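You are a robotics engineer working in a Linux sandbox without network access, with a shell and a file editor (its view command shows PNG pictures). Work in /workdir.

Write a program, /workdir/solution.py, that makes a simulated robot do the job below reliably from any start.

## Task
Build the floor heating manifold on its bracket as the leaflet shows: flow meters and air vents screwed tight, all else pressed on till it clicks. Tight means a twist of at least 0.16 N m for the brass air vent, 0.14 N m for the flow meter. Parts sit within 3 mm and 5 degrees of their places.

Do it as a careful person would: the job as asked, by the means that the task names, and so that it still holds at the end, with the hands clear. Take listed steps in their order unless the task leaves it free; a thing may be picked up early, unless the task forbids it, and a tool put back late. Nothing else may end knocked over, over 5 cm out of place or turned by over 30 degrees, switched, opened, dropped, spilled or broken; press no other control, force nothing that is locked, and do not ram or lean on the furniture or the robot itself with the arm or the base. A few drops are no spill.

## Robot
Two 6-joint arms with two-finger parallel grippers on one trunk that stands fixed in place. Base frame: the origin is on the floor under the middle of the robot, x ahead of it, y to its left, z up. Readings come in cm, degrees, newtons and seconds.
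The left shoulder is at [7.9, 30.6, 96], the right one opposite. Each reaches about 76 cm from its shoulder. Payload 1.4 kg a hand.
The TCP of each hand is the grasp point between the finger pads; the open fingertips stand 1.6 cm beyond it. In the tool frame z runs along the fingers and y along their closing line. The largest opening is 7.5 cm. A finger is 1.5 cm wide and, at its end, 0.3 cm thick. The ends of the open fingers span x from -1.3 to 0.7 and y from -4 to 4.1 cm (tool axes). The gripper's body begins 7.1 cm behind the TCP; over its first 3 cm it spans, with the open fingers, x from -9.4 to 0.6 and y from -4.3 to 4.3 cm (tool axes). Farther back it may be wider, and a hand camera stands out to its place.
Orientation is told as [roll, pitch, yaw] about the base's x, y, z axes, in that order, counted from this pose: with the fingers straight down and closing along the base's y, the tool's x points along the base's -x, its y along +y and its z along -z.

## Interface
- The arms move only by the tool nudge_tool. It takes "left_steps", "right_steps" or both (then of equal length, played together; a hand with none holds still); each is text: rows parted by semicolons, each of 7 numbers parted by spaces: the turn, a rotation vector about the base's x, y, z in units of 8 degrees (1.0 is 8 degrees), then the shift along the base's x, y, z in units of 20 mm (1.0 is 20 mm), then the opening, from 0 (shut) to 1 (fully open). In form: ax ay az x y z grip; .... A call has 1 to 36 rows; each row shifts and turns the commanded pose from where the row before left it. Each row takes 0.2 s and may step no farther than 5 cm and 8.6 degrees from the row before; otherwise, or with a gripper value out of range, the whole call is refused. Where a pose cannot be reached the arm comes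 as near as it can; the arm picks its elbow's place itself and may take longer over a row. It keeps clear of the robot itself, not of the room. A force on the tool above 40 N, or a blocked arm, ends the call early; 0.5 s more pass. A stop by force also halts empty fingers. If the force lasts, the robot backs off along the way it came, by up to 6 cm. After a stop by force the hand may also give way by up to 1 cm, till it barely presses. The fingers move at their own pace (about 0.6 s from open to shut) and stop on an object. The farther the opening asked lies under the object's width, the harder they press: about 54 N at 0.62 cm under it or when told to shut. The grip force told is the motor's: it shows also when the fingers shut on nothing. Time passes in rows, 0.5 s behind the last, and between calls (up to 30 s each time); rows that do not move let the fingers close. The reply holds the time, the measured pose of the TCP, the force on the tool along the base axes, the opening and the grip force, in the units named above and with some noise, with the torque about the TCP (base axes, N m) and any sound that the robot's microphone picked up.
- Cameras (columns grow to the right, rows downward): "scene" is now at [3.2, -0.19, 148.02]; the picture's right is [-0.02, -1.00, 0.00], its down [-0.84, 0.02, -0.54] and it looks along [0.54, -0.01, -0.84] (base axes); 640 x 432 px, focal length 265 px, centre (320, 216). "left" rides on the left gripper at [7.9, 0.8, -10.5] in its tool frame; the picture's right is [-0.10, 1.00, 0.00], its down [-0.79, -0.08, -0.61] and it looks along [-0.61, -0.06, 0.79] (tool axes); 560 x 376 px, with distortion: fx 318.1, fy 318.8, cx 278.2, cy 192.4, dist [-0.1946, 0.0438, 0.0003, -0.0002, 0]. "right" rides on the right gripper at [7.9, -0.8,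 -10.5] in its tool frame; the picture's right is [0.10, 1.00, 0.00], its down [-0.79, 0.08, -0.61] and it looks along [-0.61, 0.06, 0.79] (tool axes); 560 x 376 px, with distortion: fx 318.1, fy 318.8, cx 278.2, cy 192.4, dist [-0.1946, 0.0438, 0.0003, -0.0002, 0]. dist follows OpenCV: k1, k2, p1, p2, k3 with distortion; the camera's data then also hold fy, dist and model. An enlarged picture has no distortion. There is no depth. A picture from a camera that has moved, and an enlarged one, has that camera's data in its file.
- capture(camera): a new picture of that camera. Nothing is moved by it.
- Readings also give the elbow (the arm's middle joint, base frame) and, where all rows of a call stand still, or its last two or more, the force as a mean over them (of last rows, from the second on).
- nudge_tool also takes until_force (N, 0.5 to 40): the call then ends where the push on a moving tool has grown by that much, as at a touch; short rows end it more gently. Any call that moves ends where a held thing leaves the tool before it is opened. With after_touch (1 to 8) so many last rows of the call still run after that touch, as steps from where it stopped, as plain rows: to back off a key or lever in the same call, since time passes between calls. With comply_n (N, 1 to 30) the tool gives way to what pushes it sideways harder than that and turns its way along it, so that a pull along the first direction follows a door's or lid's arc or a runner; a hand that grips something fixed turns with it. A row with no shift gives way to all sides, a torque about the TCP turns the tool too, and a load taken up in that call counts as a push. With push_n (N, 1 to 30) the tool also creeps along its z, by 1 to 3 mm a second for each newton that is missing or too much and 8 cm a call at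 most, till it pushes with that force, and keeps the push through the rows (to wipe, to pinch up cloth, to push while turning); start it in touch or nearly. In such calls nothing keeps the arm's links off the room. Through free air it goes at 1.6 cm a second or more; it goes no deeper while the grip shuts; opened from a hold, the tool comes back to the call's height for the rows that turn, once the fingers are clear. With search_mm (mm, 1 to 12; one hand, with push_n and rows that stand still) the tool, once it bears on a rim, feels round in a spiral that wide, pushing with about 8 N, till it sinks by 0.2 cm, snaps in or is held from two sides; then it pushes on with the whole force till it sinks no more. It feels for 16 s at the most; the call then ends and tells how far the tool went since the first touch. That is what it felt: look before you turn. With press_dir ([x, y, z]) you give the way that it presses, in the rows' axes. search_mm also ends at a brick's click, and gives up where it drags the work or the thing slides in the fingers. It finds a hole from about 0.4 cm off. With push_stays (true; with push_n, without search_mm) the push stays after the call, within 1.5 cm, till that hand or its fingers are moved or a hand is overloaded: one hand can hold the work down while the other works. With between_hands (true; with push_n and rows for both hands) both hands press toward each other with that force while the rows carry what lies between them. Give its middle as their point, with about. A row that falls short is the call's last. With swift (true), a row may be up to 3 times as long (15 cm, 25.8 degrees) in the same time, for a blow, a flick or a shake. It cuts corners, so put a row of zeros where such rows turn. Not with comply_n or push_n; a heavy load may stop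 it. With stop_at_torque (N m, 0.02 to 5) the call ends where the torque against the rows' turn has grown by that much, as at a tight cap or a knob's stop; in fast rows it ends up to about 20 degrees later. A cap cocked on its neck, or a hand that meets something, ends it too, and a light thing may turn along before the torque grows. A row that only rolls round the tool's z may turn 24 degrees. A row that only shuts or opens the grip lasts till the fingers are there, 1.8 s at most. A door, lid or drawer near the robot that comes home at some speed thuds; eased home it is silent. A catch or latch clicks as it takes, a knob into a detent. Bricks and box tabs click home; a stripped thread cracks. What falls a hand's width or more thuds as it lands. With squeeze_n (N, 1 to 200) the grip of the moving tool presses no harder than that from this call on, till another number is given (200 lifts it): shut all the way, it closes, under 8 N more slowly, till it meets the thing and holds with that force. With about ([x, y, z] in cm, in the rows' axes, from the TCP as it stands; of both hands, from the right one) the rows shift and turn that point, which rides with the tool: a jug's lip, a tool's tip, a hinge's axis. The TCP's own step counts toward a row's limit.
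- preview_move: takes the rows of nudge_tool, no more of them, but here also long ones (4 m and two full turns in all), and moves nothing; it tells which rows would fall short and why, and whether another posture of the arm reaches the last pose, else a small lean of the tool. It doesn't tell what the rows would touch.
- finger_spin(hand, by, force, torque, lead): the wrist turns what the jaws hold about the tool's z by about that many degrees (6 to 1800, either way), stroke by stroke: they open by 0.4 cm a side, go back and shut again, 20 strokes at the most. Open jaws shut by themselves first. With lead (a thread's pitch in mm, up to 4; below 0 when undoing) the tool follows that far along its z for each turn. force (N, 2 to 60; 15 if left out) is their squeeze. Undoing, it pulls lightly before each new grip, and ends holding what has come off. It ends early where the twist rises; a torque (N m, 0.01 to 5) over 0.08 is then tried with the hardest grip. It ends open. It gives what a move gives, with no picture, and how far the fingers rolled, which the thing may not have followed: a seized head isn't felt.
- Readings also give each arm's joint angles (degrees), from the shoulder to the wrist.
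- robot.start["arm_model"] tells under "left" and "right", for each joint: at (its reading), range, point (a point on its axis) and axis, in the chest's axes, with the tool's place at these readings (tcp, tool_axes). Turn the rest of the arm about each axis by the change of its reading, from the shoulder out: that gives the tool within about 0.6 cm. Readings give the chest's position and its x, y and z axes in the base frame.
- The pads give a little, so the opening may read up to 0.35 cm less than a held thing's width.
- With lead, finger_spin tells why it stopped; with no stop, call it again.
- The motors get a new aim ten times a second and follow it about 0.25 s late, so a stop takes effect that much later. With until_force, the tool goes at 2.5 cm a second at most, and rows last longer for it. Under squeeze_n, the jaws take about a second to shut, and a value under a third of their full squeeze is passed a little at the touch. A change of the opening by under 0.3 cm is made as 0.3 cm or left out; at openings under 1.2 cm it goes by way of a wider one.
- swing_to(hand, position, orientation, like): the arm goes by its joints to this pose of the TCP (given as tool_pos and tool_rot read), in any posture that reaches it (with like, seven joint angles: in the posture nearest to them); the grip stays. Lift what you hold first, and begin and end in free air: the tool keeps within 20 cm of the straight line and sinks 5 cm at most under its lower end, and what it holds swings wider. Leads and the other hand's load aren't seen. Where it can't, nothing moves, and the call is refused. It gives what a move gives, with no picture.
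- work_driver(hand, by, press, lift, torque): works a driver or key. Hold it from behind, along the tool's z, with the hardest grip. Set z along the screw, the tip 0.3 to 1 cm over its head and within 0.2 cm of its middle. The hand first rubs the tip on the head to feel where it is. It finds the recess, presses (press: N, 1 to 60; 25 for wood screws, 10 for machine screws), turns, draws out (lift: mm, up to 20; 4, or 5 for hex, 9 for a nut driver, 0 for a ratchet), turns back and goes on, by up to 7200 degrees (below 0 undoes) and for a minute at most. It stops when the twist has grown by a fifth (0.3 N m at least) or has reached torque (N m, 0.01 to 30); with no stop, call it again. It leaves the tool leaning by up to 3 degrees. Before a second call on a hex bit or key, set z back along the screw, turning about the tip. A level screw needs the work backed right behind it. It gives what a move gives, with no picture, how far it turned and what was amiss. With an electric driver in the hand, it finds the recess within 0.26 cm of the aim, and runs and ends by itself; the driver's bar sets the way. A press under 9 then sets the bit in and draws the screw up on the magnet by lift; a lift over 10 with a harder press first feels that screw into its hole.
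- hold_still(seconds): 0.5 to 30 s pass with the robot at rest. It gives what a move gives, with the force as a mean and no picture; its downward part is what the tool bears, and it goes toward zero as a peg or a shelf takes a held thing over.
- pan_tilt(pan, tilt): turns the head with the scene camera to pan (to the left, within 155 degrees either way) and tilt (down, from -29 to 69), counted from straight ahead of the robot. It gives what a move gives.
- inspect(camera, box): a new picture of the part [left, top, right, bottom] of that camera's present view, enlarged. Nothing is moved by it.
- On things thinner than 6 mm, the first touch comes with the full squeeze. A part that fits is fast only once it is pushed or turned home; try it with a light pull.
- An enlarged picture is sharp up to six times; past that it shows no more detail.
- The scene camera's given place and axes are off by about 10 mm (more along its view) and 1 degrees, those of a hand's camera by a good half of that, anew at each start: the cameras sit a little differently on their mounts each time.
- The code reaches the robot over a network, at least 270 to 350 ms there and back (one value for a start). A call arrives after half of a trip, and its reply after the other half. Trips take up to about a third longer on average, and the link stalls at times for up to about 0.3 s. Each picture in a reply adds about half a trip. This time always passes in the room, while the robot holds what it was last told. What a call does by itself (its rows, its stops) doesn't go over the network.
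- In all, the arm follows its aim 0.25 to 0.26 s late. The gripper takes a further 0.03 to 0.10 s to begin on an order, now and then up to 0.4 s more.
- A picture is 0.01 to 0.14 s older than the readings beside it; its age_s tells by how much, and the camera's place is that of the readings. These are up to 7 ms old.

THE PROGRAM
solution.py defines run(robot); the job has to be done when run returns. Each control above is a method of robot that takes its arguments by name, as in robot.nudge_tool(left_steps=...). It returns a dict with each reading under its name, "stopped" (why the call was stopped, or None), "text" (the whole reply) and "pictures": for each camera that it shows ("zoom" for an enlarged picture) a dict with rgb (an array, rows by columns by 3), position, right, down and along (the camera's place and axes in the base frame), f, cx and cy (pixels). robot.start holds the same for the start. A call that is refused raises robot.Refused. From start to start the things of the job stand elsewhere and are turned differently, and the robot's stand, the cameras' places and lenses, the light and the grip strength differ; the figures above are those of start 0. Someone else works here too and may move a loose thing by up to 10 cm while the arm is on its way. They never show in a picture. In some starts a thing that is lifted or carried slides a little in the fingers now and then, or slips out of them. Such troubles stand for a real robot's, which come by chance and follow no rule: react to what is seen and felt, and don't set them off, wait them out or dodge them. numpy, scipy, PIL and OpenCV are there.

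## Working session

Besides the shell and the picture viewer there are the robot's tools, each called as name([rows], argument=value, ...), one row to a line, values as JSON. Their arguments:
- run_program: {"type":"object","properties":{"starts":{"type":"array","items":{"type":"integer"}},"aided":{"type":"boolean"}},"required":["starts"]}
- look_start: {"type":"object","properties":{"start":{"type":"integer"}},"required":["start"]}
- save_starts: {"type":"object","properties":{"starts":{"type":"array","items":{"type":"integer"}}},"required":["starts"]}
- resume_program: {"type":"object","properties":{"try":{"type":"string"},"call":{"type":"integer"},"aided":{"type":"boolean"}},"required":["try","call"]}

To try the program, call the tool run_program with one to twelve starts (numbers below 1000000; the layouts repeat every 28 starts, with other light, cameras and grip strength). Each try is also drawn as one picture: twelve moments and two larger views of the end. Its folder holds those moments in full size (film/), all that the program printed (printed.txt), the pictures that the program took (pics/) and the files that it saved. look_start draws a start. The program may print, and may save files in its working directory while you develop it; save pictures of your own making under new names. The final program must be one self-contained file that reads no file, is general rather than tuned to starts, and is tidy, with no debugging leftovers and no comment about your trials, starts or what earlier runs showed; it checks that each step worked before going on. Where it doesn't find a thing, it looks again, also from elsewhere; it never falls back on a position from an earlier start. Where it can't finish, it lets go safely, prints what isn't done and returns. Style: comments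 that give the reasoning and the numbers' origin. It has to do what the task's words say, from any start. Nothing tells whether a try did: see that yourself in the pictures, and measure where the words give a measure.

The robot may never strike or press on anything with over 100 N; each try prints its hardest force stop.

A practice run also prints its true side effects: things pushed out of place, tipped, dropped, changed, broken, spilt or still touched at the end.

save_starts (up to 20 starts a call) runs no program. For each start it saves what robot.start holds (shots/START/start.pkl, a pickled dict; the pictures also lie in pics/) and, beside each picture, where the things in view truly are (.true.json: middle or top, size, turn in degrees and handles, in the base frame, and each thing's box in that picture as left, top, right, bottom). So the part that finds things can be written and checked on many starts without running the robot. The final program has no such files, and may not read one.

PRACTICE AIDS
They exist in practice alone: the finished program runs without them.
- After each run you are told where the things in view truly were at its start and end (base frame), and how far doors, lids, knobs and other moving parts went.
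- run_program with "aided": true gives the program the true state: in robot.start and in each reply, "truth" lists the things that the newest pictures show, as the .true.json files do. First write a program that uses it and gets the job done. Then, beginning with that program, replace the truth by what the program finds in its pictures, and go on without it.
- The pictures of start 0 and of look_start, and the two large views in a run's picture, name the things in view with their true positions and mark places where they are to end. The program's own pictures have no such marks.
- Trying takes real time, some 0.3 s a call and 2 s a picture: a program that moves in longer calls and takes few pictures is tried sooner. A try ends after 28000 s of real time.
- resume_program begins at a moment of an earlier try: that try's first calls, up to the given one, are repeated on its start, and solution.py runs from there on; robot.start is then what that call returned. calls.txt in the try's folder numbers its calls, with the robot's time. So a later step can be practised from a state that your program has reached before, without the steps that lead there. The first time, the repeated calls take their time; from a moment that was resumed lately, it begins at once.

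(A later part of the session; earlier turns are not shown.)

```bash
cd /workdir; cat src/45_plan.py src/50_cell.py
```

```text
# ---------------------------------------------------------------- choosing how to hold the hand, and ways through the room

TOE = np.array([0.5, 0.0, 1.6])                 # the fingertips' lowest corner when the hand is tilted
PAD = np.array([0.0, 0.0, 1.0])                 # the middle of the pads' ends
ENDWISE = [rot([0, -90, 0]) @ rot([0, 0, way]) for way in (-90, 90)]    # frames with their y along a part's axis

# A way to hold a part: a point of the tool goes so high over its foot and so far past its axis. Then the part's
# width there, and the squeeze in N (200 is the gripper's full force, which push fits need).
Grip = namedtuple('Grip', 'height past width squeeze point frame', defaults=[200, TOE, np.eye(4)])
GRIPS = {
    'blue bar': [Grip(BODY + 0.7, 0.2, 2.66)],  # by the middle boss, above its hexagon: the body is out of reach
    'red bar': [Grip(BODY + 0.15, 0.2, 2.56)],
    'flow meter': [Grip(1.15, 0.3, 2.54, 28), Grip(3.0, 0.5, 1.6, 20), Grip(4.3, 0.5, 1.6, 20)],
    'air vent': [Grip(2.1, 0.5, 3.24, 27), Grip(3.2, 0.4, 3.24, 27)],
    'collar': [Grip(0.3, 0.3, 3.2)],
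    'valve head': [Grip(1.8, 0.6, 4.0), Grip(3.0, 0.5, 4.0)],
    'blue thermometer': [Grip(2.25, 0.15, 4.0)],
    'red thermometer': [Grip(2.25, 0.15, 4.0)],
}


def pinches(*stations, length=None):
    """Gentle grips from any side at these (height, width), and from end to end if the part's length is given."""
    grips = [Grip(height, 0, width, 20, PAD) for height, width in stations]
    return grips + [Grip(0, 0, length, 20, PAD, pose([0, 0, length / 2], R)) for R in ENDWISE if length]


# A bar on its side can be shifted by its body, between the middle port and the next one toward the heavy nut.
BY_BODY = [Grip(0, 0, BODY, 200, np.array([0, 0, 1.3]), pose([0, 2.75, BODY / 2], R)) for R in ENDWISE]
# For a part that has fallen over: the grips to pick it up by, and the leans at which it can be laid down again.
# It rests at 0 or 90 degrees, or on two of its rims; from 100 it drops to 90 without toppling.
FALLEN = {
    'blue bar': (GRIPS['blue bar'] + BY_BODY, (0, -90, 90)),
    'red bar': (GRIPS['red bar'] + BY_BODY, (0, -90, 90)),
    'flow meter': (pinches((1.7, 2.54), (4.2, 1.6), length=6.4), (98,)),
    'air vent': (pinches((2.7, 3.24), (3.9, 3.24), length=5.8), (90, 100)),
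    'collar': (pinches((0.7, 3.2), (1.1, 3.2), length=1.8), (0, 90, 100)),
    'valve head': (pinches((2.2, 4.0), (3.6, 4.0), length=5.4), (0, 90, 100)),
    'blue thermometer': (pinches((2.2, 4.0), (2.8, 4.0)), (48, 90, 100)),
    'red thermometer': (pinches((2.2, 4.0), (2.8, 4.0)), (48, 90, 100)),
}
SPARE = 1.4                                     # the fingers open this much wider than the part
TILTS, AZIMUTHS = np.arange(20, 91, 5), np.arange(-120, 121, 7.5)


class Thing:
    """Something on the table."""

    def __init__(self, name, T, level=False, shape=None):
        self.name, self.pose, self.shape = name, T, shape or SHAPES[name]
        self.level = level                      # it stands upright at a height that is known
        self.aloft = False                      # it has been lifted, and not yet set down or into a hole
        self.caught = False                     # its thread has caught, or it has clicked
        self.fixed = False                      # it is known to stay where it is

    def middle(self):
        return self.shape.middle(self.pose)

    def stands_in(self, seat):
        return norm((self.pose - seat)[:2, 3]) < 1 and -1 < (self.pose - seat)[2, 3] < 6 and lean_of(self.pose) < 25


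def chain_of(*corners, step=0.8):
    """Points along the lines from each corner to the next."""
    corners = np.array(corners, float)
    return np.vstack([np.linspace(a, b, int(norm(b - a) / step) + 2) for a, b in zip(corners, corners[1:])])


def hand_points(arm, width):
    """Points on the hand in the tool's frame: those of the fingers, and those of its body and camera."""
    finger = np.vstack([chain_of((0.58, 0, -7), (0.58, 0, 1.6), (-0.6, 0, 1.6), (-2.05, 0, 0), (-4.1, 0.2, -2.3), step=0.5),
                        chain_of((0.58, 0.22, 1.6), (0.58, 0.7, -1.2), (0.6, 2.25, -5), (0.6, 2.25, -7), step=0.5),
                        chain_of((-4.1, 0.4, -2.3), (-7, 0.6, -4), (-9.4, 0.6, -4.6), (-9.4, 2.2, -7))])
    finger[:, 1] += width / 2
    # The camera is a cube of 2.2 cm on a stalk; it is kept clear both where it is said to be and where it seems to be.
    cube = list(product((-1.2, 0, 1.2), (-1.2, 0, 1.2), (-2.3, -1.1, 0.1)))
    body = [chain_of((x, -4.5, z), (x, 4.5, z), step=1.5) for x in (0.7, -9.4) for z in (-7, -10)]
    body += [chain_of((0, 0, -11), (8, 0, -11))] + [carry(mount, cube) for mount in (arm.mount, camera_mount(arm.side))]
    return np.vstack([finger, finger * [1, -1, 1]]), np.vstack(body)


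def room(points, things, far=3.0):
    """How far these points stay from the things, if that is less than far."""
    least = far
    for thing in things:
        local, (low, high) = carry(inv(thing.pose), points), thing.shape.bounds()
        near = np.all((local > low - least) & (local < high + least), axis=1) if least > 0 else []
        if np.any(near):
            least = min(least, thing.shape.distance(local[near]).min())
    return least


def grip_pose(foot, grip, azimuth, tilt):
    """The tool's pose on a part with this foot; the azimuth counts from the part's x."""
    R, way = attitude(azimuth, tilt), [np.copysign(1, tilt), 1, 1]     # tilted backward, the heel takes the toe's part
    return foot @ grip.frame @ pose(rot([0, 0, azimuth]) @ (np.array([grip.past, 0, grip.height]) * way) - R @ (grip.point * way), R)


def opening_for(width):
    return min(width + SPARE, OPENING)


def ease(arm, T):
    """The least angle by which the joints stay within their useful ranges at this pose."""
    q = arm.joints_for(T, 1)
    limits = arm.chain.limits.copy()
    limits[2, 0] = STRAIGHT + 11
    limits[4] = 10, 170                         # beyond these, the wrist's pitch and roll axes nearly line up
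    return float(np.minimum(q - limits[:, 0], limits[:, 1] - q).min())


def comforts(arm, foot, grip, rise, things, tilts=TILTS, azimuths=AZIMUTHS, looking=True):
    """For each tilt and azimuth, how well the hand can hold a part with this foot, and up to rise above it:
    1 with all the margins wished for, and 0 if not at all."""
    fingers, body = hand_points(arm, opening_for(grip.width))
    sight = chain_of(arm.mount[:3, 3], TOE, step=1.5)[:-2]
    things = [thing for thing in things if room(foot[None, :3, 3], [thing], 22) < 22]
    # The toe is meant to come close to what the part stands on, or to the body of a bar.
    lowered = [Thing(thing.name, thing.pose @ pose(-0.4 * UP) if thing.pose is foot else lifted(thing.pose, -0.4))
               for thing in things]
    table = np.zeros((len(tilts), len(azimuths)))
    for i, j in np.ndindex(table.shape):
        T = grip_pose(foot, grip, azimuths[j], tilts[i])
        least = (carry(T, body)[:, 2].min() - TABLE - 0.3) / 1.5
        if least > 0:
            least = min(least, ease(arm, lifted(T, rise)) / 20)
        if least > 0:
            least = min(least, ease(arm, T) / 20, (room(carry(T, body), things) - 0.3) / 1.5)
        if least > 0:
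            least = min(least, (room(carry(T, fingers), lowered) - 0.2) / 0.4)
        if least > 0 and looking:
            least = min(least, max(0.15, 0.3 + room(carry(T, sight), things)))
        table[i, j] = np.clip(least, 0, 1)
    return table


# ---------------------------------------------------------------- the robot at its table

TABLE_TOP = Thing('table', flat([55, 0, TABLE]))
PARKED = {'left': pose([28, 44, 100], attitude(30, 10)), 'right': pose([25, -48, 100], attitude(-40, 10))}


class Cell:
    """The arms and the known things: what the hands' cameras tell of them, and moves that keep clear."""

    def __init__(self, robot):
        self.robot, self.things = robot, []
        self.arms = {side: Arm(robot, side) for side in ('left', 'right')}

    def note(self, *words):
        pass

    def named(self, name, fixed=False):
        return [thing for thing in self.things if thing.name == name and thing.fixed == fixed]

    def obstacles(self, *but):
        return [TABLE_TOP] + [thing for thing in self.things if thing not in but]

    # ---- the hands' cameras

    def covers(self, arm, T, but, width=None):
        """All that may hide a thing from the camera of a hand at T."""
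        to_camera = inv(T @ arm.mount)
        covers = [(finger_shape(width or arm.width()), inv(arm.mount), 0.1)]
        if arm.held and arm.held is not but:
            covers.append((arm.held.shape, inv(arm.mount) @ arm.hold, 0.1))
        return covers + [(thing.shape, to_camera @ thing.pose, 0.0 if thing.fixed or thing.shape.slab else 0.1)
                         for thing in self.things if thing not in (but, arm.held)]

    def see_hand(self, arm, view, q, give=0.0):
        """The hand's true pose by the fixed things in its picture, and its covariance; None if they don't show.
        give is how far (cm) contact may have bent the arm."""
        T, sigma = arm.pose_at(q), np.hypot(1.5 * arm.doubt(q), give * np.array([1, 1, 1, 3, 3, 3]))
        sights = [Sight(view, thing.shape, lambda x, P=thing.pose: inv(nudged(T, x) @ arm.mount) @ P,
                        lambda x, thing=thing: self.covers(arm, nudged(T, x), thing))
                  for thing in self.things if thing.fixed and thing is not arm.held]
        fit = Fit(sights, sigma)
        self.note('  hand', fit.support, fit.count, fit.x)
        return (nudged(T, fit.x), fit.cov) if fit.support > 0.38 and fit.count > 60 else None

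    def locate_hand(self, arm, view, q):
        """Learns the pose of a hand in free air."""
        seen = self.see_hand(arm, view, q)
        if seen:
            arm.learn(q, seen[0], 4 * seen[1] + np.diag([0.02, 0.02, 0.02, 0.05, 0.05, 0.05]) ** 2)

    def fit_thing(self, arm, view, q, thing, P, play):
        """Fits a loose thing, up to play off pose P, together with the hand. Gives the fit and the thing's pose."""
        T, middle, free = arm.pose_at(q), thing.shape.middle(P), 0.01 if thing.level else min(play, 0.5)
        fit = Fit([Sight(view, thing.shape, lambda x: inv(nudged(T, x[:6]) @ arm.mount) @ nudged(P, x[6:], middle),
                         self.covers(arm, T, thing))],
                  np.r_[1.5 * arm.doubt(q), play, play, free, 10 * free, 10 * free, 3 * play if thing.shape.large() else 10 * free])
        return fit, nudged(P, fit.x[6:], middle)

    def locate_thing(self, arm, view, q, thing, play):
        """Learns where a loose thing is. It should be within play of its noted place, but may have been moved, and
        then some of its edges still fit there: so it is always sought farther off too. If its height is known, that
        tells the hand's."""
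        if not thing.level:
            self.locate_hand(arm, view, q)
        fit, fitted = self.fit_thing(arm, view, q, thing, thing.pose, play)
        for wider in (3 * play, 7 * play):
            rival = self.fit_thing(arm, view, q, thing, self.fit_thing(arm, view, q, thing, thing.pose, wider)[1], play)
            if rival[0].support > fit.support + 0.03:
                fit, fitted = rival
        self.note('  thing', thing.name, fit.support, fit.count, gap(fitted, thing.pose))
        if fit.support < 0.45 or fit.count < 20:
            raise Trouble('the %s is not where it was' % thing.name)
        T = nudged(arm.pose_at(q), fit.x[:6])
        if thing.level:
            arm.learn(q, T, 4 * fit.cov[:6, :6] + np.diag([0.05, 0.05, 0.03, 0.2, 0.2, 0.2]) ** 2)
        seen = arm.pose_at(q) @ inv(T) @ fitted
        thing.pose = pose(seen[:3, 3], fitted[:3, :3]) if thing.level else seen

    def check_hold(self, arm, view, q):
        """The fingers hide a part's flanks, so its pose in them is measured anew only where it has plainly slid."""
        hold = arm.hold
        sights = [Sight(view, arm.held.shape, lambda x: inv(arm.mount) @ nudged(hold, x, TOE),
                        self.covers(arm, arm.pose_at(q), arm.held))]
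        stays = Fit(sights, [0.02, 0.02, 0.02, 0.2, 0.2, 0.2], search=False)
        slid = Fit(sights, [0.2, 0.05, 0.2, 1, 3, 1])
        if max(stays.support, slid.support) < 0.45:
            slid = Fit(sights, [0.5, 0.05, 0.5, 2, 10, 2])
        moved = slid.support > max(stays.support + 0.05, 0.45)
        self.note('  held', stays.support, slid.support, 'SLID' if moved else '', slid.x)
        arm.hold = nudged(hold, slid.x if moved else stays.x * [0, 1, 0, 1, 0, 1], TOE)

    def calibrate_mount(self, arm):
        """The fingers show where the camera truly sits on the hand."""
        fit = Fit([Sight(arm.first_view, finger_shape(arm.width()), lambda x: nudged(inv(arm.mount), x))], [0.5] * 3 + [0.6] * 3)
        arm.mount = inv(nudged(inv(arm.mount), fit.x))
        self.note('mount', fit.support, fit.x)

    def calibrate(self, arm, bracket):
        """Three looks at the bracket in differing postures tell most of the arm's errors."""
        side = 1 if arm.side == 'left' else -1
        for x, y, z, azimuth, tilt in ((-8, 10, 17, 30, 35), (-3, 9, 16, 65, 52), (2, 2, 17, 5, 55)):
            self.travel(arm, bracket @ pose([x, side * y, z], attitude(-side * azimuth, tilt)))
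            self.locate_hand(arm, *arm.look())

    # ---- moves that keep clear

    def clearance(self, arm, T, but=None):
        """How far the hand at T and what it holds stay from everything else."""
        points = list(hand_points(arm, arm.opening if arm.held is None else arm.width()))
        if arm.held:
            points.append(carry(arm.hold, arm.held.shape.hull()))
        return room(carry(T, np.vstack(points)), self.obstacles(arm.held, but))

    def standoff(self, arm, T, but=None):
        """A pose some 5 cm from T with a clear way to it: back along the fingers, or as much steeper as is needed."""
        def free(share):
            way = share * UP - (1 - share) * T[:3, 2]
            poses = [pose(length * unit(way)) @ T for length in (2.5, 4, 5.5)]
            return min(ease(arm, poses[-1]) / 2, 1.2, *(self.clearance(arm, P, but) for P in poses)), poses[-1]

        return max(map(free, (0, 0.25, 0.5, 0.75)), key=lambda option: option[0])[1]

    def raised(self, arm, T, height):
        """T at this height at least, drawn back toward the shoulder as far as reach demands."""
        back = unit(np.r_[arm.chain.points[0, :2] - T[:2, 3], 0])
        for pull in range(12):
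            higher = pose(pull * back + max(height - T[2, 3], 0) * UP) @ T
            if ease(arm, higher) > 3:
                return higher
        return T

    def route(self, arm, goal):
        """Joint angles for rows to the goal that rise on the way as far as is needed to pass 2 cm clear of everything."""
        start, end = arm.pose_at(arm.goal), arm.within_reach(goal)
        margin = min(2.0, self.clearance(arm, start) - 0.1, self.clearance(arm, goal) - 0.1)
        for height in min(start[2, 3], goal[2, 3]) + np.array([0, 1.5, 3, 4.5, 6, 8, 10, 13, 16, 20]):
            stops = [arm.goal] + [arm.within_reach(self.raised(arm, T, height)) for T in (start, goal) if T[2, 3] < height] + [end]
            legs = list(zip(stops, stops[1:]))
            if all(self.clearance(arm, arm.pose_at(q)) > margin for a, b in legs for q in arm.swing(a, b, 1.5)):
                break
        return [q for a, b in legs for q in arm.swing(a, b, 2.5 if arm.held else 4.0)]

    def travel(self, arm, goal, rest=3):
        arm.move(self.route(arm, goal), rest)

    def park(self, arm):
        if norm(gap(arm.pose_at(arm.goal), PARKED[arm.side])[:3]) > 5:
            self.travel(arm, PARKED[arm.side], rest=0)

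    def make_way_for(self, arm):
        for other in self.arms.values():
            if other is not arm:
                self.park(other)
```

```bash
cd /workdir; cat src/60_fitter.py
```

```text
# ---------------------------------------------------------------- taking a part and bringing it to its place

# Heights of a part's foot over its seat: from clear up it is free of everything, at rim it stands if it misses its
# hole, below throat it is surely in, and at loose it lies before it is pressed or screwed home. Then its weight in N.
Fitting = namedtuple('Fitting', 'clear rim throat loose weight', defaults=[0.0])
FITTINGS = {
    'blue bar': Fitting(2.2, 2.2, 1.55, 0.2, 5.5),
    'red bar': Fitting(2.2, 2.2, 1.55, 0.2, 5.5),
    'flow meter': Fitting(0.8, 0.8, 0.63, 0.53),
    'air vent': Fitting(0.8, 0.8, 0.63, 0.53),
    'collar': Fitting(5.2, 3.8, 3.25, 0.0),
    'valve head': Fitting(1.15, 1.15, 0.75, 0.3),
    'blue thermometer': Fitting(2.0, 2.0, 1.55, 0.4),
    'red thermometer': Fitting(2.0, 2.0, 1.55, 0.4),
}
# The grips to turn the threaded parts by: deep enough for the pads not to roll off when they slip.
THREADED = {'flow meter': [Grip(1.0, 0.55, 2.54, 28)], 'air vent': [Grip(2.1, 0.8, 3.24, 27), Grip(3.0, 0.8, 3.24, 27)]}
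THREAD = 1080                                   # degrees from loose to home
TIGHT = 0.22                                    # N m: a good third more than is asked for the vents
WRIST_TORQUE = 4.0                              # N m; much more, and the wrist lags so far that it counts as blocked

Plan = namedtuple('Plan', 'merit arm thing grip tilt take_azimuth set_azimuth end_azimuth')
Stroke = namedtuple('Stroke', 'merit arm grip tilt first last')


def sweep_from(comfort, start):
    """The azimuth up to which the hand can turn clockwise from AZIMUTHS[start], by 120 degrees at most."""
    end = start
    while end > max(0, start - 16) and comfort[end - 1] > 0.2:
        end -= 1
    return AZIMUTHS[end]


def regripped(place, plan):
    """The place, spun about the part's axis by as much as the plan turns the part."""
    return place @ flat([0, 0, 0], plan.set_azimuth - plan.take_azimuth)


class Fitter(Surveyor):
    """The skills that the job is made of."""

    def settings(self, arm, grip, things, seat):
        """The tilts at which this arm can set one of these like things into the seat, and their rows of comforts."""
        name = things[0].name
        sets = comforts(arm, seat, grip, FITTINGS[name].clear + 1.0, self.obstacles(*things) + [Thing(name, seat)]
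                        + [thing for thing in things if not thing.stands_in(seat)])
        return TILTS[sets.any(1)], sets[sets.any(1)]

    def plans(self, arm, grip, things, seat):
        """The ways for this arm to bring one of these like things to the seat with this grip."""
        tilts, sets = self.settings(arm, grip, things, seat)
        for thing in sorted(things, key=lambda thing: norm(thing.pose[:3, 3] - arm.chain.points[0])) if len(tilts) else ():
            takes, puts = comforts(arm, thing.pose, grip, 2.5, self.obstacles(), tilts), sets
            one_heading = thing.shape.large() or thing.stands_in(seat)
            if one_heading:
                takes = puts = np.minimum(takes, sets)
            # Among equals, take the middle of what is possible; to start a thread, leave room to turn.
            takes, puts = (c + 0.2 * cv2.GaussianBlur(c, (0, 0), 1.5) * (c > 0) for c in (takes, puts))
            plans = []
            for tilt, take, put, comfort in zip(tilts, takes, puts, sets):
                ends = np.array([sweep_from(comfort, k) for k in range(len(AZIMUTHS))])
                put = put * (0.4 + 0.6 * np.minimum((AZIMUTHS - ends) / 75, 1) if thing.name in THREADED else 1)
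                if take.any() and put.any():
                    plans.append(Plan(min(take.max(), put.max()) - 0.004 * abs(tilt - 40), arm, thing, grip, tilt,
                                      AZIMUTHS[(put if one_heading else take).argmax()], AZIMUTHS[put.argmax()],
                                      ends[put.argmax()]))
            yield from sorted(plans, key=lambda plan: -plan.merit)[:1]

    def plan(self, things, seat):
        """The first way that is comfortable, or else the best one; None if there is none."""
        best = None
        for arm in sorted(self.arms.values(), key=lambda arm: norm(things[0].pose[:3, 3] - arm.chain.points[0])):
            for plan in (plan for grip in GRIPS[things[0].name] for plan in self.plans(arm, grip, things, seat)):
                if plan.merit > 0.8:
                    return plan
                if not best or plan.merit > best.merit:
                    best = plan
        return best

    def settle(self, arm, goal, point, within=0.15):
        """Goes straight to the goal; each move scatters by a millimetre, so it tries till this point is near enough."""
        for _ in range(4):
            arm.move(arm.straight(goal, 0.8))
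            miss = carry(arm.here(), point) - carry(goal, point)
            if max(norm(miss[:2]), abs(miss[2])) < within:
                break

    def grasp(self, arm, thing, grip):
        arm.hand(0, grip.squeeze)
        self.note('  width', arm.width())
        if not -0.5 < arm.width() - grip.width < 0.25:
            raise Trouble('the fingers shut to %.1f cm on the %s' % (arm.width(), thing.name))

    def take(self, plan):
        """Closes in on a part in three steps, with a look at each, and grips it."""
        self.note('plan', plan.merit, plan.arm.side, plan.thing.name, plan.thing.pose[:2, 3], lean_of(plan.thing.pose), plan.grip[:3], *plan[4:])
        arm, thing, grip = plan.arm, plan.thing, plan.grip

        def at():
            return grip_pose(thing.pose, grip, plan.take_azimuth, plan.tilt)

        self.make_way_for(arm)
        arm.opening, arm.squeeze = opening_for(grip.width), 200
        self.travel(arm, self.standoff(arm, at(), thing))
        self.locate_thing(arm, *arm.look(), thing, 0.4)
        arm.move(arm.straight(lifted(at(), 1.0), 1.5), rest=3)
        self.locate_thing(arm, *arm.look(), thing, 0.2)
        for _ in range(3):
            self.settle(arm, at(), TOE)
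            view, q = arm.look(thing)
            self.locate_thing(arm, view, q, thing, 0.2)
            miss = carry(arm.pose_at(q), TOE) - carry(at(), TOE)
            if norm(miss[:2]) < 0.25 and abs(miss[2]) < 0.17:
                break
        hold = inv(arm.pose_at(q)) @ thing.pose
        self.grasp(arm, thing, grip)
        hold[1, 3] -= carry(hold @ grip.frame, grip.height * UP)[1]         # the fingers have centred it
        arm.held, arm.hold, thing.level = thing, hold, False

    def lift(self, arm):
        arm.load, arm.held.aloft = FITTINGS[arm.held.name].weight, True
        arm.move(arm.toward(lifted(arm.here(), 2.5), 1.0), rest=0)

    def align(self, arm, seat, height):
        """Brings the held part over its seat, and looks till both the part and the hand are where they should be."""
        for _ in range(4):
            self.settle(arm, lifted(seat, height) @ inv(arm.hold), arm.hold[:3, 3])
            view, q = arm.look()
            self.check_hold(arm, view, q)
            self.locate_hand(arm, view, q)
            off = gap(arm.here() @ arm.hold, lifted(seat, height))
            self.note('  off', off)
            if norm(off[:2]) < 0.15 and abs(off[2]) < 0.3 and norm(off[3:5]) < 1.2:
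                break

    def lower(self, arm, seat, height):
        arm.follow(arm.straight(lifted(seat, height) @ inv(arm.hold), 0.4))

    def gauge(self, arm, seat):
        """How far the held part is off its seat, while it touches there."""
        view, q = arm.look()
        self.check_hold(arm, view, q)
        seen = self.see_hand(arm, view, q, give=0.2)
        off = gap((seen[0] if seen else arm.here()) @ arm.hold, seat)
        self.note('  gauge', off, 'by joints', gap(arm.here() @ arm.hold, seat)[:3], arm.force())
        return off

    def felt(self, arm, seat):
        """The seat moved sideways to where the joints feel the part in its hole: aimed there, nothing jams."""
        return pose(np.r_[gap(arm.here() @ arm.hold, seat)[:2], 0]) @ seat

    def sink(self, arm, seat, aim):
        """Lowers the held part into its hole, aiming so far beside it. If it bears on the rim, it is led round a
        spiral. Gives the seat as felt, or None if it did not go in."""
        fitting = FITTINGS[arm.held.name]
        aimed = pose(aim) @ lifted(seat, fitting.throat - 0.1)
        self.lower(arm, aimed, 0)
        for radii in ([], 0.1 + 0.017 * np.arange(30)):
            spots = [rot([0, 0, 36 * k]) @ [radius, 0, 0] for k, radius in enumerate(radii)] + [np.zeros(3)]
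            arm.follow([arm.within_reach(pose(spot) @ aimed @ inv(arm.hold)) for spot in spots], push=(0, 0, -2))
            off = self.gauge(arm, seat)
            if off[2] < fitting.throat and norm(off[:2]) < 0.45:
                for height in (fitting.loose + 0.6, fitting.loose - 0.1)[fitting.throat < fitting.loose + 0.8:]:
                    self.lower(arm, self.felt(arm, seat), height)
                return self.felt(arm, seat)

    def enter(self, arm, seat):
        """Brings the held part into its hole from above. The camera is least sure of its distance, so after a miss
        the part is lifted and aimed a little nearer or farther."""
        for shift in (0, -0.15, 0.15, -0.3, 0.3, 0):
            aim = shift * unit(arm.pose_at(arm.goal)[:3, 2] * [1, 1, 0])
            self.align(arm, pose(aim) @ seat, FITTINGS[arm.held.name].rim + 0.45)
            felt = self.sink(arm, seat, aim)
            if felt is not None:
                return felt
        raise Trouble('the %s does not go in' % arm.held.name)

    def holds(self, arm, seat, height):
        """Whether the part stays down when the hand rises by 7 mm, which pulls with about 5 N."""
        self.lower(arm, seat, height + 0.7)
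        stays = self.gauge(arm, seat)[2] < height + 0.25
        if stays:
            self.lower(arm, seat, height)
        return stays

    def start_thread(self, arm, seat, felt, angle):
        """Turns the part that lies in its hole while pushing lightly, till its thread has caught."""
        loose = FITTINGS[arm.held.name].loose
        for _ in range(3):
            turned = [felt @ flat([0, 0, loose - 0.1], a) for a in np.arange(0, angle - 1, -7.5)]
            arm.follow([arm.within_reach(T @ inv(arm.hold)) for T in turned], push=(0, 0, -4))
            if self.holds(arm, felt @ flat([0, 0, 0], angle), loose):
                arm.held.caught = True
                return
            arm.move([arm.within_reach(lifted(T, 0.9) @ inv(arm.hold)) for T in turned[::-1]])
            felt = self.enter(arm, seat)
        raise Trouble('the thread of the %s does not catch' % arm.held.name)

    def push_for(self, arm, down):
        """A push with this downward part, leant along the fingers as far as the weak wrist needs."""
        lever = arm.chain.forward(arm.goal)[:3, 2] * 0.21       # from the wrist's pitch joint to the fingertips, m
        ahead = max(0.0, (down * norm(lever[:2]) - WRIST_TORQUE) / -lever[2])
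        return np.r_[ahead * unit(lever[:2]), -down]

    def press(self, arm, seat):
        """Pushes the held part harder and harder till it clicks, but stays under the robot's force stop of 40 N.
        It is wriggled meanwhile, so that neither it nor the joints stick."""
        arm.load, home = 0.0, lifted(seat, FITTINGS[arm.held.name].loose - 0.1)
        twist = 0 if arm.held.shape.large() else 3.5
        wriggle = [arm.within_reach(nudged(home, np.r_[0, 0, 0, turn]) @ inv(arm.hold)) for turn in
                   ((1, 0, twist), (0, 1, 0), (-1, 0, -twist), (0, -1, 0), (0, 0, 0))]
        for force in range(0, 50, 5):
            arm.follow(wriggle if force > 5 else wriggle[-1:], push=self.push_for(arm, force), rest=1)
            self.note('  push', force, gap(arm.here() @ arm.hold, seat)[:3], arm.force(), arm.heard)
            if arm.clicked() or norm(arm.force()) > 32:
                break
        arm.follow(wriggle[-1:])
        if not (arm.clicked() or self.holds(arm, seat, 0.0)):
            self.lower(arm, home, 0)
            raise Trouble('the %s does not click' % arm.held.name)
        arm.held.caught = True

    def release(self, arm, opening):
        thing, arm.held, arm.load = arm.held, None, 0.0
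        arm.hand(opening)
        arm.move(arm.toward(lifted(arm.pose_at(arm.goal), 0.8), 1.0), rest=0)
        arm.move(arm.toward(self.standoff(arm, arm.pose_at(arm.goal), thing)), rest=3)

    def put(self, arm, T):
        """Sets the held part down at pose T, where it need not enter anything, and lets go."""
        thing = arm.held
        self.lift(arm)
        self.travel(arm, lifted(T, 2.5) @ inv(arm.hold))
        self.align(arm, T, 1.2)
        self.lower(arm, T, -0.1)
        thing.pose, thing.aloft = T if thing.shape.large() else spun(T), False
        self.release(arm, opening_for(arm.width()))
        self.locate_thing(arm, *arm.look(), thing, 0.6)

    def in_place(self, arm, thing):
        """Whether this hand's camera sees a thing at the bracket at its noted pose."""
        view, q = arm.look()
        self.locate_hand(arm, view, q)
        T = arm.pose_at(q)
        _, fit = refit(view, T @ arm.mount, thing.shape, thing.pose, [0.1, 0.1, 0.3, 0.5, 0.5, 0], self.covers(arm, T, thing))
        self.note('  inspect', thing.name, fit.support, fit.count, fit.x)
        return fit.support > 0.4 and norm(fit.x[:3]) < 0.4

    def inspect(self, arm, thing):
        """Makes sure of a mounted part: from where the hand has let go of it, or else from elsewhere."""
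        if not (arm and self.in_place(arm, thing)):
            arm = self.go_to_see(thing)
            if not (arm and self.in_place(arm, thing)):
                thing.caught = False
                raise Trouble('the %s is not in its place' % thing.name)

    # ---- threads: the wrist cannot roll about an upright axis this far out, so the whole hand swings round the part

    def arc(self, arm, foot, grip, tilt, first, last):
        return [arm.within_reach(grip_pose(foot, grip, azimuth, tilt))
                for azimuth in np.linspace(first, last, int(abs(last - first) / 8) + 2)[1:]]

    def best_stroke(self, thing, foot, handy):
        """The grip that allows the widest swing; the arm that is already there counts a little more."""
        strokes = []
        for arm, grip in product(self.arms.values(), THREADED[thing.name]):
            for tilt, comfort in zip(TILTS, comforts(arm, foot, grip, 0.8, self.obstacles(), looking=False)):
                for k in np.flatnonzero(comfort > 0.2):
                    last = sweep_from(comfort, k)
                    least = comfort[(AZIMUTHS >= last) & (AZIMUTHS <= AZIMUTHS[k])].min()
                    merit = (AZIMUTHS[k] - last) * (1 + least) * (1.2 if arm is handy else 1) - 0.3 * abs(tilt - 45)
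                    strokes.append(Stroke(merit, arm, grip, tilt, AZIMUTHS[k], last))
        stroke = max(strokes, key=lambda stroke: stroke.merit, default=None)
        if not stroke or stroke.first - stroke.last < 20:
            raise Trouble('no hand can turn the %s' % thing.name)
        return stroke

    def turn(self, thing, foot, stroke, last, **options):
        """Grips a part, swings round it to the azimuth last and lets go. Gives the azimuth reached, and whether
        the twist stopped the swing."""
        _, arm, grip, tilt, first, _ = stroke
        self.settle(arm, grip_pose(foot, grip, first, tilt), TOE, 0.25)
        self.grasp(arm, thing, grip)
        stopped = False
        try:
            arm.follow(self.arc(arm, foot, grip, tilt, first, last), **options)
        except Trouble as trouble:
            if 'torque' not in str(trouble):
                raise
            stopped = True
        reached = np.degrees(np.arctan2(*(inv(foot) @ arm.here())[1::-1, 2]))
        self.note('  turned', first - reached, stopped, arm.twist(foot[:3, 3]), arm.width())
        arm.hand(opening_for(grip.width))
        return reached, stopped

    def screw(self, thing, seat, handy):
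        """Turns a started thread home, till two strokes running are stopped by the twist. Gives the arm that did it."""
        foot = lifted(seat, FITTINGS[thing.name].loose / 2)
        _, arm, grip, tilt, first, last = stroke = self.best_stroke(thing, foot, handy)
        self.note('  stroke', arm.side, grip[0], tilt, first, last)
        self.make_way_for(arm)
        arm.opening = opening_for(grip.width)
        middle = (first + last) / 2
        self.travel(arm, self.standoff(arm, grip_pose(foot, grip, middle, tilt), thing))
        self.locate_hand(arm, *arm.look())
        arm.move(arm.straight(grip_pose(lifted(foot, 0.8), grip, middle, tilt), 1.5))
        self.locate_hand(arm, *arm.look())
        arm.move(self.arc(arm, lifted(foot, 0.8), grip, tilt, middle, first))
        self.locate_hand(arm, *arm.look())
        turned, stops = 0, 0
        while stops < 2:
            if turned > 1.5 * THREAD:
                raise Trouble('the %s does not get tight' % thing.name)
            reached, stopped = self.turn(thing, foot, stroke, last, stop_at_torque=TIGHT)
            turned, stops = turned + max(first - reached, 20), stops + 1 if stopped else 0
            arm.move(self.arc(arm, foot, grip, tilt, reached, first), rest=0)
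        # A stop lets the hand recoil, which may ease the thread. So the last stroke is a plain one: its squeeze
        # lets the pads slip at about 0.35 N m, twice what is asked and still gentle.
        reached, _ = self.turn(thing, foot, stroke, max(last, first - 35))
        arm.move(self.arc(arm, foot, grip, tilt, reached, middle), rest=0)
        self.release(arm, opening_for(grip.width))
        return arm
```

```bash
cd /workdir; cat src/55_survey.py src/70_job.py
```

```text
# ---------------------------------------------------------------- finding what is on the table

# For each kind of thing, their number, and how high its origin stands above the table as delivered: on the bars'
# rest, or sunk in the drilled block. The plainest to see come first.
KIT = {'blue bar': (1, RIBS), 'red bar': (1, RIBS), 'block': (1, 0), 'blue thermometer': (1, 0.2), 'red thermometer': (1, 0.2),
       'valve head': (3, 0), 'air vent': (2, 1.4), 'collar': (3, 0), 'flow meter': (3, 1.4)}
SURE, LIKELY, FAINT = 0.5, 0.38, 0.2            # merits: things in plain view have 0.5 to 0.9, chance fits up to 0.45
ZONES = ((52, 24, TABLE), (52, -5, TABLE), (52, -34, TABLE))    # the middles of three pictures that cover the table


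class Surveyor(Cell):
    """Finds things with the head's camera, and makes sure of the doubtful ones with a hand's."""

    def head_shot(self, point, width):
        """An enlarged picture round a point, about so many cm wide there."""
        box = self.scene.box_round(carry(inv(self.head), point), width)
        return Shot(View(self.robot.inspect(camera='scene', box=box)['pictures']['zoom']), self.head, self.cast)

    def find_bracket(self):
        """The bracket on the level table is the datum: the head camera's pose is corrected to agree with it."""
        shape = SHAPES['bracket']
        rests = [centred(shape, rot([0, 0, yaw]), (TABLE + shape.heart()[2]) * UP) for yaw in range(-40, 41, 4)]
        for pan, y in ((-5, 0), (-5, 25), (-5, -25), (15, 30), (-25, -30)):
            self.robot.pan_tilt(pan=pan, tilt=55)
            self.scene = View(self.robot.capture(camera='scene')['pictures']['scene'])
            self.head, self.cast = self.scene.read, self.scene.rgb.reshape(-1, 3).mean(0)      # a room is grey on the whole
            shot = self.head_shot([55, y, TABLE], 62)
            found = shot.best(shape, shot.sweep(shape, rests), 3, [0.6, 0.6, 0.6, 0.5, 0.5, 3])
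            self.note('bracket', [f[0] for f in found])
            if found and found[0][0] > LIKELY:
                break
        else:
            raise Trouble('the bracket is not in sight')
        _, seen = self.head_shot(shape.middle(found[0][1]), 40).judge(shape, found[0][1], [1, 1, 1, 0.7, 0.7, 1])
        bracket = Thing('bracket', flat([*seen[:2, 3], TABLE], yaw_of(seen)))
        bracket.fixed = True
        self.head = bracket.pose @ inv(seen) @ self.head
        self.things, self.first_shots = [bracket], None
        return bracket.pose

    def occupant(self, name, seat, heights):
        """The part that stands in this seat at one of these heights, or None."""
        shape = SHAPES[name]
        shot = self.head_shot(shape.middle(seat), 44 if shape.large() else 22)
        shot.explain([thing for thing in self.things if thing.fixed], masked=False)
        merit, T = max((shot.judge(shape, lifted(seat, height), [0.15, 0.15, 0.3, 3, 3, 1]) for height in heights),
                       key=lambda found: found[0])
        self.note('occupant', name, merit, gap(T, seat))
        return Thing(name, T) if merit > LIKELY else None

    def missing(self, name):
        return KIT[name][0] - sum(thing.name == name for thing in self.things)

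    def candidates(self, shots, name, rests, sigma):
        """Where things of this kind may be that are not known yet, as (merit, name, pose, shot), the best first."""
        shape, count = SHAPES[name], 2 * self.missing(name) + 4
        found = [(merit, name, T, shot) for shot in shots
                 for merit, T in shot.explain(self.things).best(shape, shot.sweep(shape, rests), count, sigma)]
        return sorted(found, key=lambda candidate: -candidate[0])

    def vacant(self, thing):
        """Whether no known thing is where this one seems to be. Parts may stand in the slabs or seem to."""
        others = [other for other in self.things if thing.shape.slab or not other.shape.slab]
        points = carry(thing.pose, thing.shape.hull() / 2) if thing.shape.slab else thing.middle()[None]
        return room(points, others) > 0.3

    def find_upright(self, shots, name, level):
        """Adds the things of a kind that plainly stand as they were delivered."""
        shape = SHAPES[name]
        yaws = range(-45, 46, 3) if shape.slab else range(30, 151, 3) if shape.large() else [0]
        rests = [centred(shape, rot([0, 0, yaw]), (TABLE + KIT[name][1] + shape.heart()[2]) * UP) for yaw in yaws]
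        for merit, _, T, _ in self.candidates(shots, name, rests, [0.3, 0.3, 0.05, 0.3, 0.3, 2]):
            thing = Thing(name, flat([*T[:2, 3], TABLE + KIT[name][1]], yaw_of(T)), level)
            if merit > (SURE if shape.large() else LIKELY) and self.missing(name) and self.vacant(thing):
                self.things.append(thing)
                self.note('found', name, merit, T[:2, 3], yaw_of(T))

    def go_to_see(self, thing):
        """Takes a hand to where its camera sees the most of a thing. Gives that arm, or None if there is no such place."""
        views = []
        for arm, turn, tilt, distance in product(self.arms.values(), range(-50, 51, 25), (5, 20, 35), (10, 14, 19)):
            ahead = thing.middle() - arm.chain.points[0]
            R = attitude(np.degrees(np.arctan2(ahead[1], ahead[0])) + turn, tilt)
            T = pose(thing.middle() - distance * R @ arm.mount[:3, 2], R)
            if ease(arm, T) > 5 and room(carry(T, np.vstack(hand_points(arm, OPENING))), self.obstacles()) > 2.5:
                covers = self.covers(arm, T, thing, OPENING)
                seen = Trace(arm.first_view, thing.shape, inv(T @ arm.mount) @ thing.pose, covers).votes.sum()
                views.append((seen * (1 - 0.002 * abs(turn)), arm, T))
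        _, arm, T = max(views, key=lambda view: view[0], default=(0, None, None))
        if arm:
            self.make_way_for(arm)
            arm.opening = OPENING
            self.travel(arm, T)
        return arm

    def hand_shot(self, thing):
        """A shot of a thing from close by, with the camera's colours matched to the head's on the bare table."""
        arm = self.go_to_see(thing)
        if arm is None:
            return None
        view, q = arm.look()
        self.locate_hand(arm, view, q)
        camera = arm.pose_at(q) @ arm.mount
        shot = Shot(view, camera, self.cast, [Thing('fingers', arm.pose_at(q), shape=finger_shape(arm.width()))])
        table = shot.explain(self.things).colour_at(self.bare)
        if table is not None:
            shot.colours = colour_maps(view, self.cast * table / self.green)
        return shot

    def examine(self, far, name, T):
        """One picture tells neither how far off a part is nor which way it points: a hand's adds that, or refutes it."""
        shape = SHAPES[name]
        near = self.hand_shot(Thing(name, T))
        if near is None:
            return
        heart, ticks = carry(T, shape.heart()), np.arange(-3, 4) * 0.3
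        sideways = lattice(ticks, ticks)
        along = np.arange(-4, 4.1, 0.35)[:, None] * unit(heart - far.camera[:3, 3])
        along = (lattice(ticks[1:-1], ticks[1:-1])[:, None] + along).reshape(-1, 3)
        guesses = []
        for R in attitudes(shape):
            for first, P in far.guesses(shape, [centred(shape, R, heart)], sideways):
                guesses += [(first * second, Q) for second, Q in near.guesses(shape, [P], along)]
        found = [(merit * far.judge(shape, P, [0.3, 0.3, 0, 1, 1, 1])[0], merit, P)
                 for merit, P in near.best(shape, guesses, 8, [0.3, 0.3, 0.6, 6, 6, 6], alike=6)]
        both, merit, T = max(found, key=lambda fit: fit[0], default=(0, 0, T))
        self.note('examined', name, both, merit, shape.middle(T), lean_of(T), [(round(f[0], 2), round(lean_of(f[2]))) for f in found])
        thing = Thing(name, T if shape.large() else spun(T))
        if merit > LIKELY - 0.05 and self.vacant(thing):
            # It must rest on something: what is left of a gap or an overlap is the cameras' error.
            over = room(carry(T, shape.hull()), [other for other in self.obstacles() if other.shape.slab])
            thing.pose = lifted(thing.pose, -over * (abs(over) < 0.6))
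            self.things.append(thing)

    def search(self, shots):
        """Looks for the missing parts in these shots, however they lie, and examines the likeliest places."""
        found, tried = [], []
        for name in filter(self.missing, KIT):
            shape = SHAPES[name]
            rests = [centred(shape, R, (TABLE + (5 if shape.large() else 2.5)) * UP) for R in attitudes(shape)]
            found += [] if shape.slab else self.candidates(shots, name, rests, [0.3, 0.3, 0.3, 6, 6, 6])
        for _, name, T, shot in sorted(found, key=lambda candidate: -candidate[0]):
            places = [place for kind, place in tried if kind == name]
            if self.missing(name) and len(places) < 3 + self.missing(name) and all(
                    norm(SHAPES[name].middle(T) - place) > 2.5 for place in places):
                merit, T = shot.explain(self.things).judge(SHAPES[name], T, [0.1, 0.1, 0, 1, 1, 1])
                self.note('candidate', name, merit, SHAPES[name].middle(T), lean_of(T))
                if merit > SURE and SHAPES[name].large():       # its length tells how far off it is
                    self.things.append(Thing(name, T))
                elif merit > FAINT:
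                    tried.append((name, SHAPES[name].middle(T)))
                    self.examine(shot, name, T)

    def survey(self, wanted=None):
        """Drops the loose things that are no longer seen where they were, and finds all that are missing. If that
        leaves no part of the wanted kind, the hands look over the table too."""
        for arm in self.arms.values():
            self.park(arm)
        shots, first = [self.head_shot(zone, 58) for zone in ZONES], self.first_shots is None
        for thing in [thing for thing in self.things if thing.name in KIT and not (thing.fixed or thing.caught)]:
            shot = max(shots, key=lambda shot: shot.margin(thing.middle()))
            shot.explain([other for other in self.things if other is not thing], masked=False)
            merit, T = shot.judge(thing.shape, thing.pose, [0.25, 0.25, 0, 1, 1, 1])
            if merit < (SURE if thing.shape.large() else LIKELY):
                self.things.remove(thing)
                self.note('gone', thing.name, merit, thing.pose[:2, 3])
            elif thing.level:
                thing.pose = flat([*T[:2, 3], thing.pose[2, 3]], yaw_of(T))
        for name in filter(self.missing, KIT):
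            if first or SHAPES[name].large():
                self.find_upright(shots, name, level=first or SHAPES[name].slab)
        bars = self.named('blue bar') + self.named('red bar')
        if first and len(bars) == 2:            # their rest lies under them, for the most part hidden
            self.things.append(Thing('rest', flat([*(bars[0].pose + bars[1].pose)[:2, 3] / 2, TABLE], yaw_of(bars[0].pose))))
        spots = lattice(*map(np.arange, *REACH)) + TABLE * UP
        bare = np.max([shot.explain(self.things).bare(spots) for shot in shots], axis=0) > 0.5
        self.bare, self.leeway = spots[bare], cKDTree(spots[~bare]).query(spots[bare])[0]
        self.green = shots[1].colour_at(self.bare)
        for shot, earlier in zip(shots, self.first_shots or ()):
            shot.discount(earlier)
        self.search(shots)
        self.first_shots = self.first_shots or [shot.explain(self.things) for shot in shots]
        for zone in ZONES:
            if wanted and not self.named(wanted):
                self.search(list(filter(None, [self.hand_shot(Thing(wanted, pose(zone) @ pose([5, 0, 3])))])))


# ---------------------------------------------------------------- the job

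# The parts that the leaflet shows in one picture may be mounted in any order: if one kind cannot be got at, the
# other is done first, which makes room.
STAGES = (('blue bar', 'red bar'), ('flow meter', 'air vent'), ('collar',), ('valve head',), ('red thermometer', 'blue thermometer'))
ROUNDS, TRIES = 3, 3                            # for each stage, and for each step within a round


def steps(bracket):
    """The leaflet's steps in their order, as (part, its place in words, its seat)."""
    blue, red = (bracket @ pose(RAILS[colour]) for colour in ('blue', 'red'))
    ports = list(zip(('left', 'middle', 'right'), PORTS))
    bars = (('red', red), ('blue', blue))
    return ([('blue bar', 'front rail', blue), ('red bar', 'rear rail', red)]
            + [('flow meter', word + ' socket', red @ pose([0, y, BODY + 0.1])) for word, y in ports]
            + [('air vent', word + ' bar', bar @ pose([0, VENT_PORT, BODY + 0.1])) for word, bar in bars]
            + [('collar', word + ' meter', red @ pose([0, y, BODY + 1.3])) for word, y in ports]
            + [('valve head', word + ' boss', blue @ pose([0, y, BODY + 0.45])) for word, y in ports]
            + [(word + ' thermometer', word + ' bar', bar @ pose([0, POCKET, BODY + 0.1])) for word, bar in bars])


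class Job(Fitter):
    """Builds the manifold step by step; a step that goes wrong is tried again from a fresh look at the table."""

    def prepare(self):
        for arm in self.arms.values():
            self.calibrate_mount(arm)
            self.park(arm)
        bracket = self.find_bracket()
        self.steps, self.mishap = steps(bracket), None
        for arm in self.arms.values():
            self.make_way_for(arm)
            self.calibrate(arm, bracket)
        self.survey()

    def bring(self, plan, seat):
        """Takes a part and sets it loosely into this place. Gives the seat, turned the way the part is held: as
        seen and as felt."""
        arm, thing, fitting = plan.arm, plan.thing, FITTINGS[plan.thing.name]
        self.take(plan)
        turned, arm.heard = regripped(seat, plan), ''
        if thing.stands_in(seat) and (thing.pose - seat)[2, 3] < fitting.throat:
            felt = self.felt(arm, turned)
        else:
            self.lift(arm)
            self.travel(arm, lifted(turned, fitting.clear + 1.2) @ inv(arm.hold))
            if fitting.clear > fitting.rim + 0.2:
                self.align(arm, turned, fitting.clear + 0.5)
            felt = self.enter(arm, turned)
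        thing.pose, thing.aloft = lifted(seat, fitting.loose), False
        return turned, felt

    def stopovers(self, name, seat):
        """Free holes in which such a part can stand while it changes hands."""
        kin = [other for other in FITTINGS if FITTINGS[other] == FITTINGS[name] and not SHAPES[name].large()]
        return [place for part, _, place in self.steps if part in kin and place is not seat
                and all(norm(thing.pose[:3, 3] - place[:3, 3]) > 1 for thing in self.things)]

    def relay(self, name, seat, least):
        """Where one arm cannot well reach both a part and its seat, the part is first put within the other's reach."""
        legs = []
        for place in self.stopovers(name, seat):
            first = self.plan(self.named(name), place)
            second = first and self.plan([Thing(name, lifted(place, FITTINGS[name].loose))], seat)
            if second and min(first.merit, second.merit) > least:
                legs.append((min(first.merit, second.merit), first, place))
        if legs:
            _, first, place = max(legs, key=lambda leg: leg[0])
            self.bring(first, place)
            self.release(first.arm, opening_for(first.grip.width))
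        return bool(legs)

    def lays(self, thing, seat):
        """Poses in which the part could be laid down, the most promising first, each with its promise: a bar on its
        rest, another part well within the bare table near the robot, from where it can be brought to its seat."""
        others = [other for other in self.things if other is not thing and not other.shape.slab]
        if thing.shape.large():
            # Upright is best. On its side it is best far from the bracket, with its bosses turned toward the robot.
            lays = [((0.1 + 0.001 * abs(turn) if lean else 1) + 0.005 * x,
                     rest.pose @ flat([x, 0, RIBS + BODY / 2], turn) @ pose(R=rot([0, lean, 0])) @ pose(-BODY / 2 * UP))
                    for rest, lean, x in product(self.named('rest'), FALLEN[thing.name][1], (4, 0, -4)) for turn in {0, lean / 5}]
            return sorted((lay for lay in lays if room(carry(lay[1], thing.shape.hull()), others) > 1.5), key=lambda lay: -lay[0])
        spots = {np.argmax(np.minimum(self.leeway, 6) - 0.25 * np.linalg.norm(self.bare - [41, y, TABLE], axis=1))
                 for y in range(-36, 37, 12)}
        ways = [(arm, grip, *self.settings(arm, grip, [thing], seat)) for arm in self.arms.values() for grip in GRIPS[thing.name]]
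        lays = []
        for spot, lean, heading in product(self.bare[list(spots)], FALLEN[thing.name][1], range(0, 360, 30)):
            T = flat(spot, heading) @ pose(R=rot([0, lean, 0])) @ pose(-thing.shape.middle())
            T = lifted(T, TABLE - carry(T, thing.shape.hull())[:, 2].min())
            if room(carry(T, thing.shape.hull()), self.obstacles(thing)[1:]) > 1.5:
                onward = [np.minimum(comforts(arm, T, grip, 2.5, self.obstacles(thing), tilts, [0])[:, 0], sets.max(1)).max()
                          for arm, grip, tilts, sets in ways if len(tilts)]
                # Short ways count more: the part is carried low and not near the table's edges.
                lays.append(((0.1 + min(max(onward, default=0), 0.5)) * np.exp(-norm(spot - thing.middle()) / 40), T))
        return sorted(lays, key=lambda lay: -lay[0])

    def turning(self, thing, seat):
        """The best way to pick up a fallen part and lay it down anew, as (plan, its new pose); None if there is none."""
        picks, best, tilts = [], None, np.arange(-180, 180, 5)
        for arm, grip in product(self.arms.values(), FALLEN[thing.name][0]):
            # Across its axis a part can be gripped from all round, from end to end only in one way.
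            around = np.arange(-180, 180, 15) if lean_of(grip.frame) < 1 else np.zeros(1, int)
            takes = np.minimum(comforts(arm, thing.pose, grip, 2.5, self.obstacles(), tilts, around), 0.6)
            picks += [(arm, grip, around, tilts[takes.any(1)], takes[takes.any(1)])] if takes.any() else []
        for promise, T in self.lays(thing, seat) if picks else ():
            if best and best[0].merit > 0.5 * promise:
                break
            for arm, grip, around, tilts, takes in picks:
                # A bar keeps its heading in the hand; a turned part is spun so that the closing line is level.
                sides = around if thing.shape.large() else around[around % 180 == 0]
                puts = comforts(arm, T, grip, 2.5, self.obstacles(thing), tilts, sides, looking=False)
                if thing.shape.large():
                    takes = puts = np.minimum(takes, puts)
                both = np.minimum(takes.max(1), puts.max(1)) * promise
                k = both.argmax()
                if both[k] > (best[0].merit if best else 0):
                    best = Plan(both[k], arm, thing, grip, tilts[k], around[takes[k].argmax()], sides[puts[k].argmax()], None), T
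        return best

    def turn_over(self, things, seat):
        """The hand must come at a part in the same way when it takes it and when it sets it. If the part lies so
        that this cannot be, it is laid down in a better way."""
        for thing in things:
            turning = thing.name in FALLEN and self.turning(thing, seat)
            if turning:
                self.take(turning[0])
                self.put(turning[0].arm, regripped(turning[1], turning[0]))
                return True
        return False

    def choose(self, name, seat):
        """The way to bring a part to this seat; one that stands there already comes first."""
        things = [thing for thing in self.named(name) if thing.stands_in(seat)] or self.named(name)
        if not things:
            raise Trouble('no %s is in sight' % name)
        plan = self.plan(things, seat)
        for _ in range(3):
            if plan and (plan.merit > 0.15 or things[0].stands_in(seat)):
                break
            if not (self.relay(name, seat, plan.merit + 0.1 if plan else -1)
                    or self.turn_over([thing for thing in things if not (plan and thing.level)], seat)):
                break
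            plan = self.plan(things, seat)
        if not plan:
            raise Trouble('no hand can bring the %s to its place' % name)
        return plan

    def mount(self, name, seat):
        arm, thing = None, next((thing for thing in self.named(name) if thing.caught and thing.stands_in(seat)), None)
        if not thing:
            plan = self.choose(name, seat)
            arm, thing = plan.arm, plan.thing
            turned, felt = self.bring(plan, seat)
            if name in THREADED:
                self.start_thread(arm, turned, felt, plan.end_azimuth - plan.set_azimuth)
            else:
                self.press(arm, felt)
            self.release(arm, opening_for(plan.grip.width))
        if name in THREADED:
            arm = self.screw(thing, seat, arm)
        thing.pose = seat
        self.inspect(arm, thing)
        thing.fixed = True

    def free_hands(self):
        """Sets back what a hand still holds, unless it stands in its hole, and takes both hands clear."""
        for arm in self.arms.values():
            with suppress(Trouble):
                if arm.held:
                    arm.hand(0, arm.squeeze)    # this tells if the fingers are empty
                    if arm.held.aloft:
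                        self.put(arm, arm.held.pose)
            with suppress(Trouble):
                if arm.opening < 1 or self.clearance(arm, arm.here()) < 1:
                    self.release(arm, opening_for(arm.width()) if arm.opening < 1 else arm.opening)
            with suppress(Trouble):
                self.park(arm)

    def recover(self, name, seat):
        """After a mishap the part may be anywhere, also in its hole or a neighbouring one."""
        self.things = [thing for thing in self.things if thing.name != name or thing.fixed or thing.caught or thing.level]
        for place in [seat] + self.stopovers(name, seat):
            if self.missing(name) and not any(thing.stands_in(place) and thing.name == name for thing in self.things):
                thing = self.occupant(name, place, {0.0, FITTINGS[name].loose, FITTINGS[name].rim})
                self.things += [thing] if thing else []
        self.survey(wanted=name)

    def do_step(self, name, where, seat):
        """Mounts one part, looking at the table anew after each mishap. Tells whether it is in its place."""
        for _ in range(TRIES):
            try:
                if self.mishap:
                    self.recover(*self.mishap)
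                self.mishap = None
                self.mount(name, seat)
                return True
            except Trouble as trouble:
                print('%s, %s: %s' % (name, where, trouble))
                self.mishap = self.mishap or (name, seat)
                self.free_hands()
        return False

    def build(self):
        """Does the stages in their order, up to the first that cannot be finished. Gives the steps that are left."""
        try:
            self.prepare()
        except Trouble as trouble:
            print(trouble)
            self.free_hands()
            return steps(np.eye(4))
        left = self.steps
        for stage in STAGES:
            for name in stage * ROUNDS:
                for step in [step for step in left if step[0] == name]:
                    if not self.do_step(*step):
                        break
                    left = [other for other in left if other is not step]
            if any(step[0] in stage for step in left):
                break
        self.free_hands()
        return left


def run(robot):
    left = Job(robot).build()
    print('Not done: ' + '; '.join('%s (%s)' % step[:2] for step in left) if left else 'The manifold is built.')
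```

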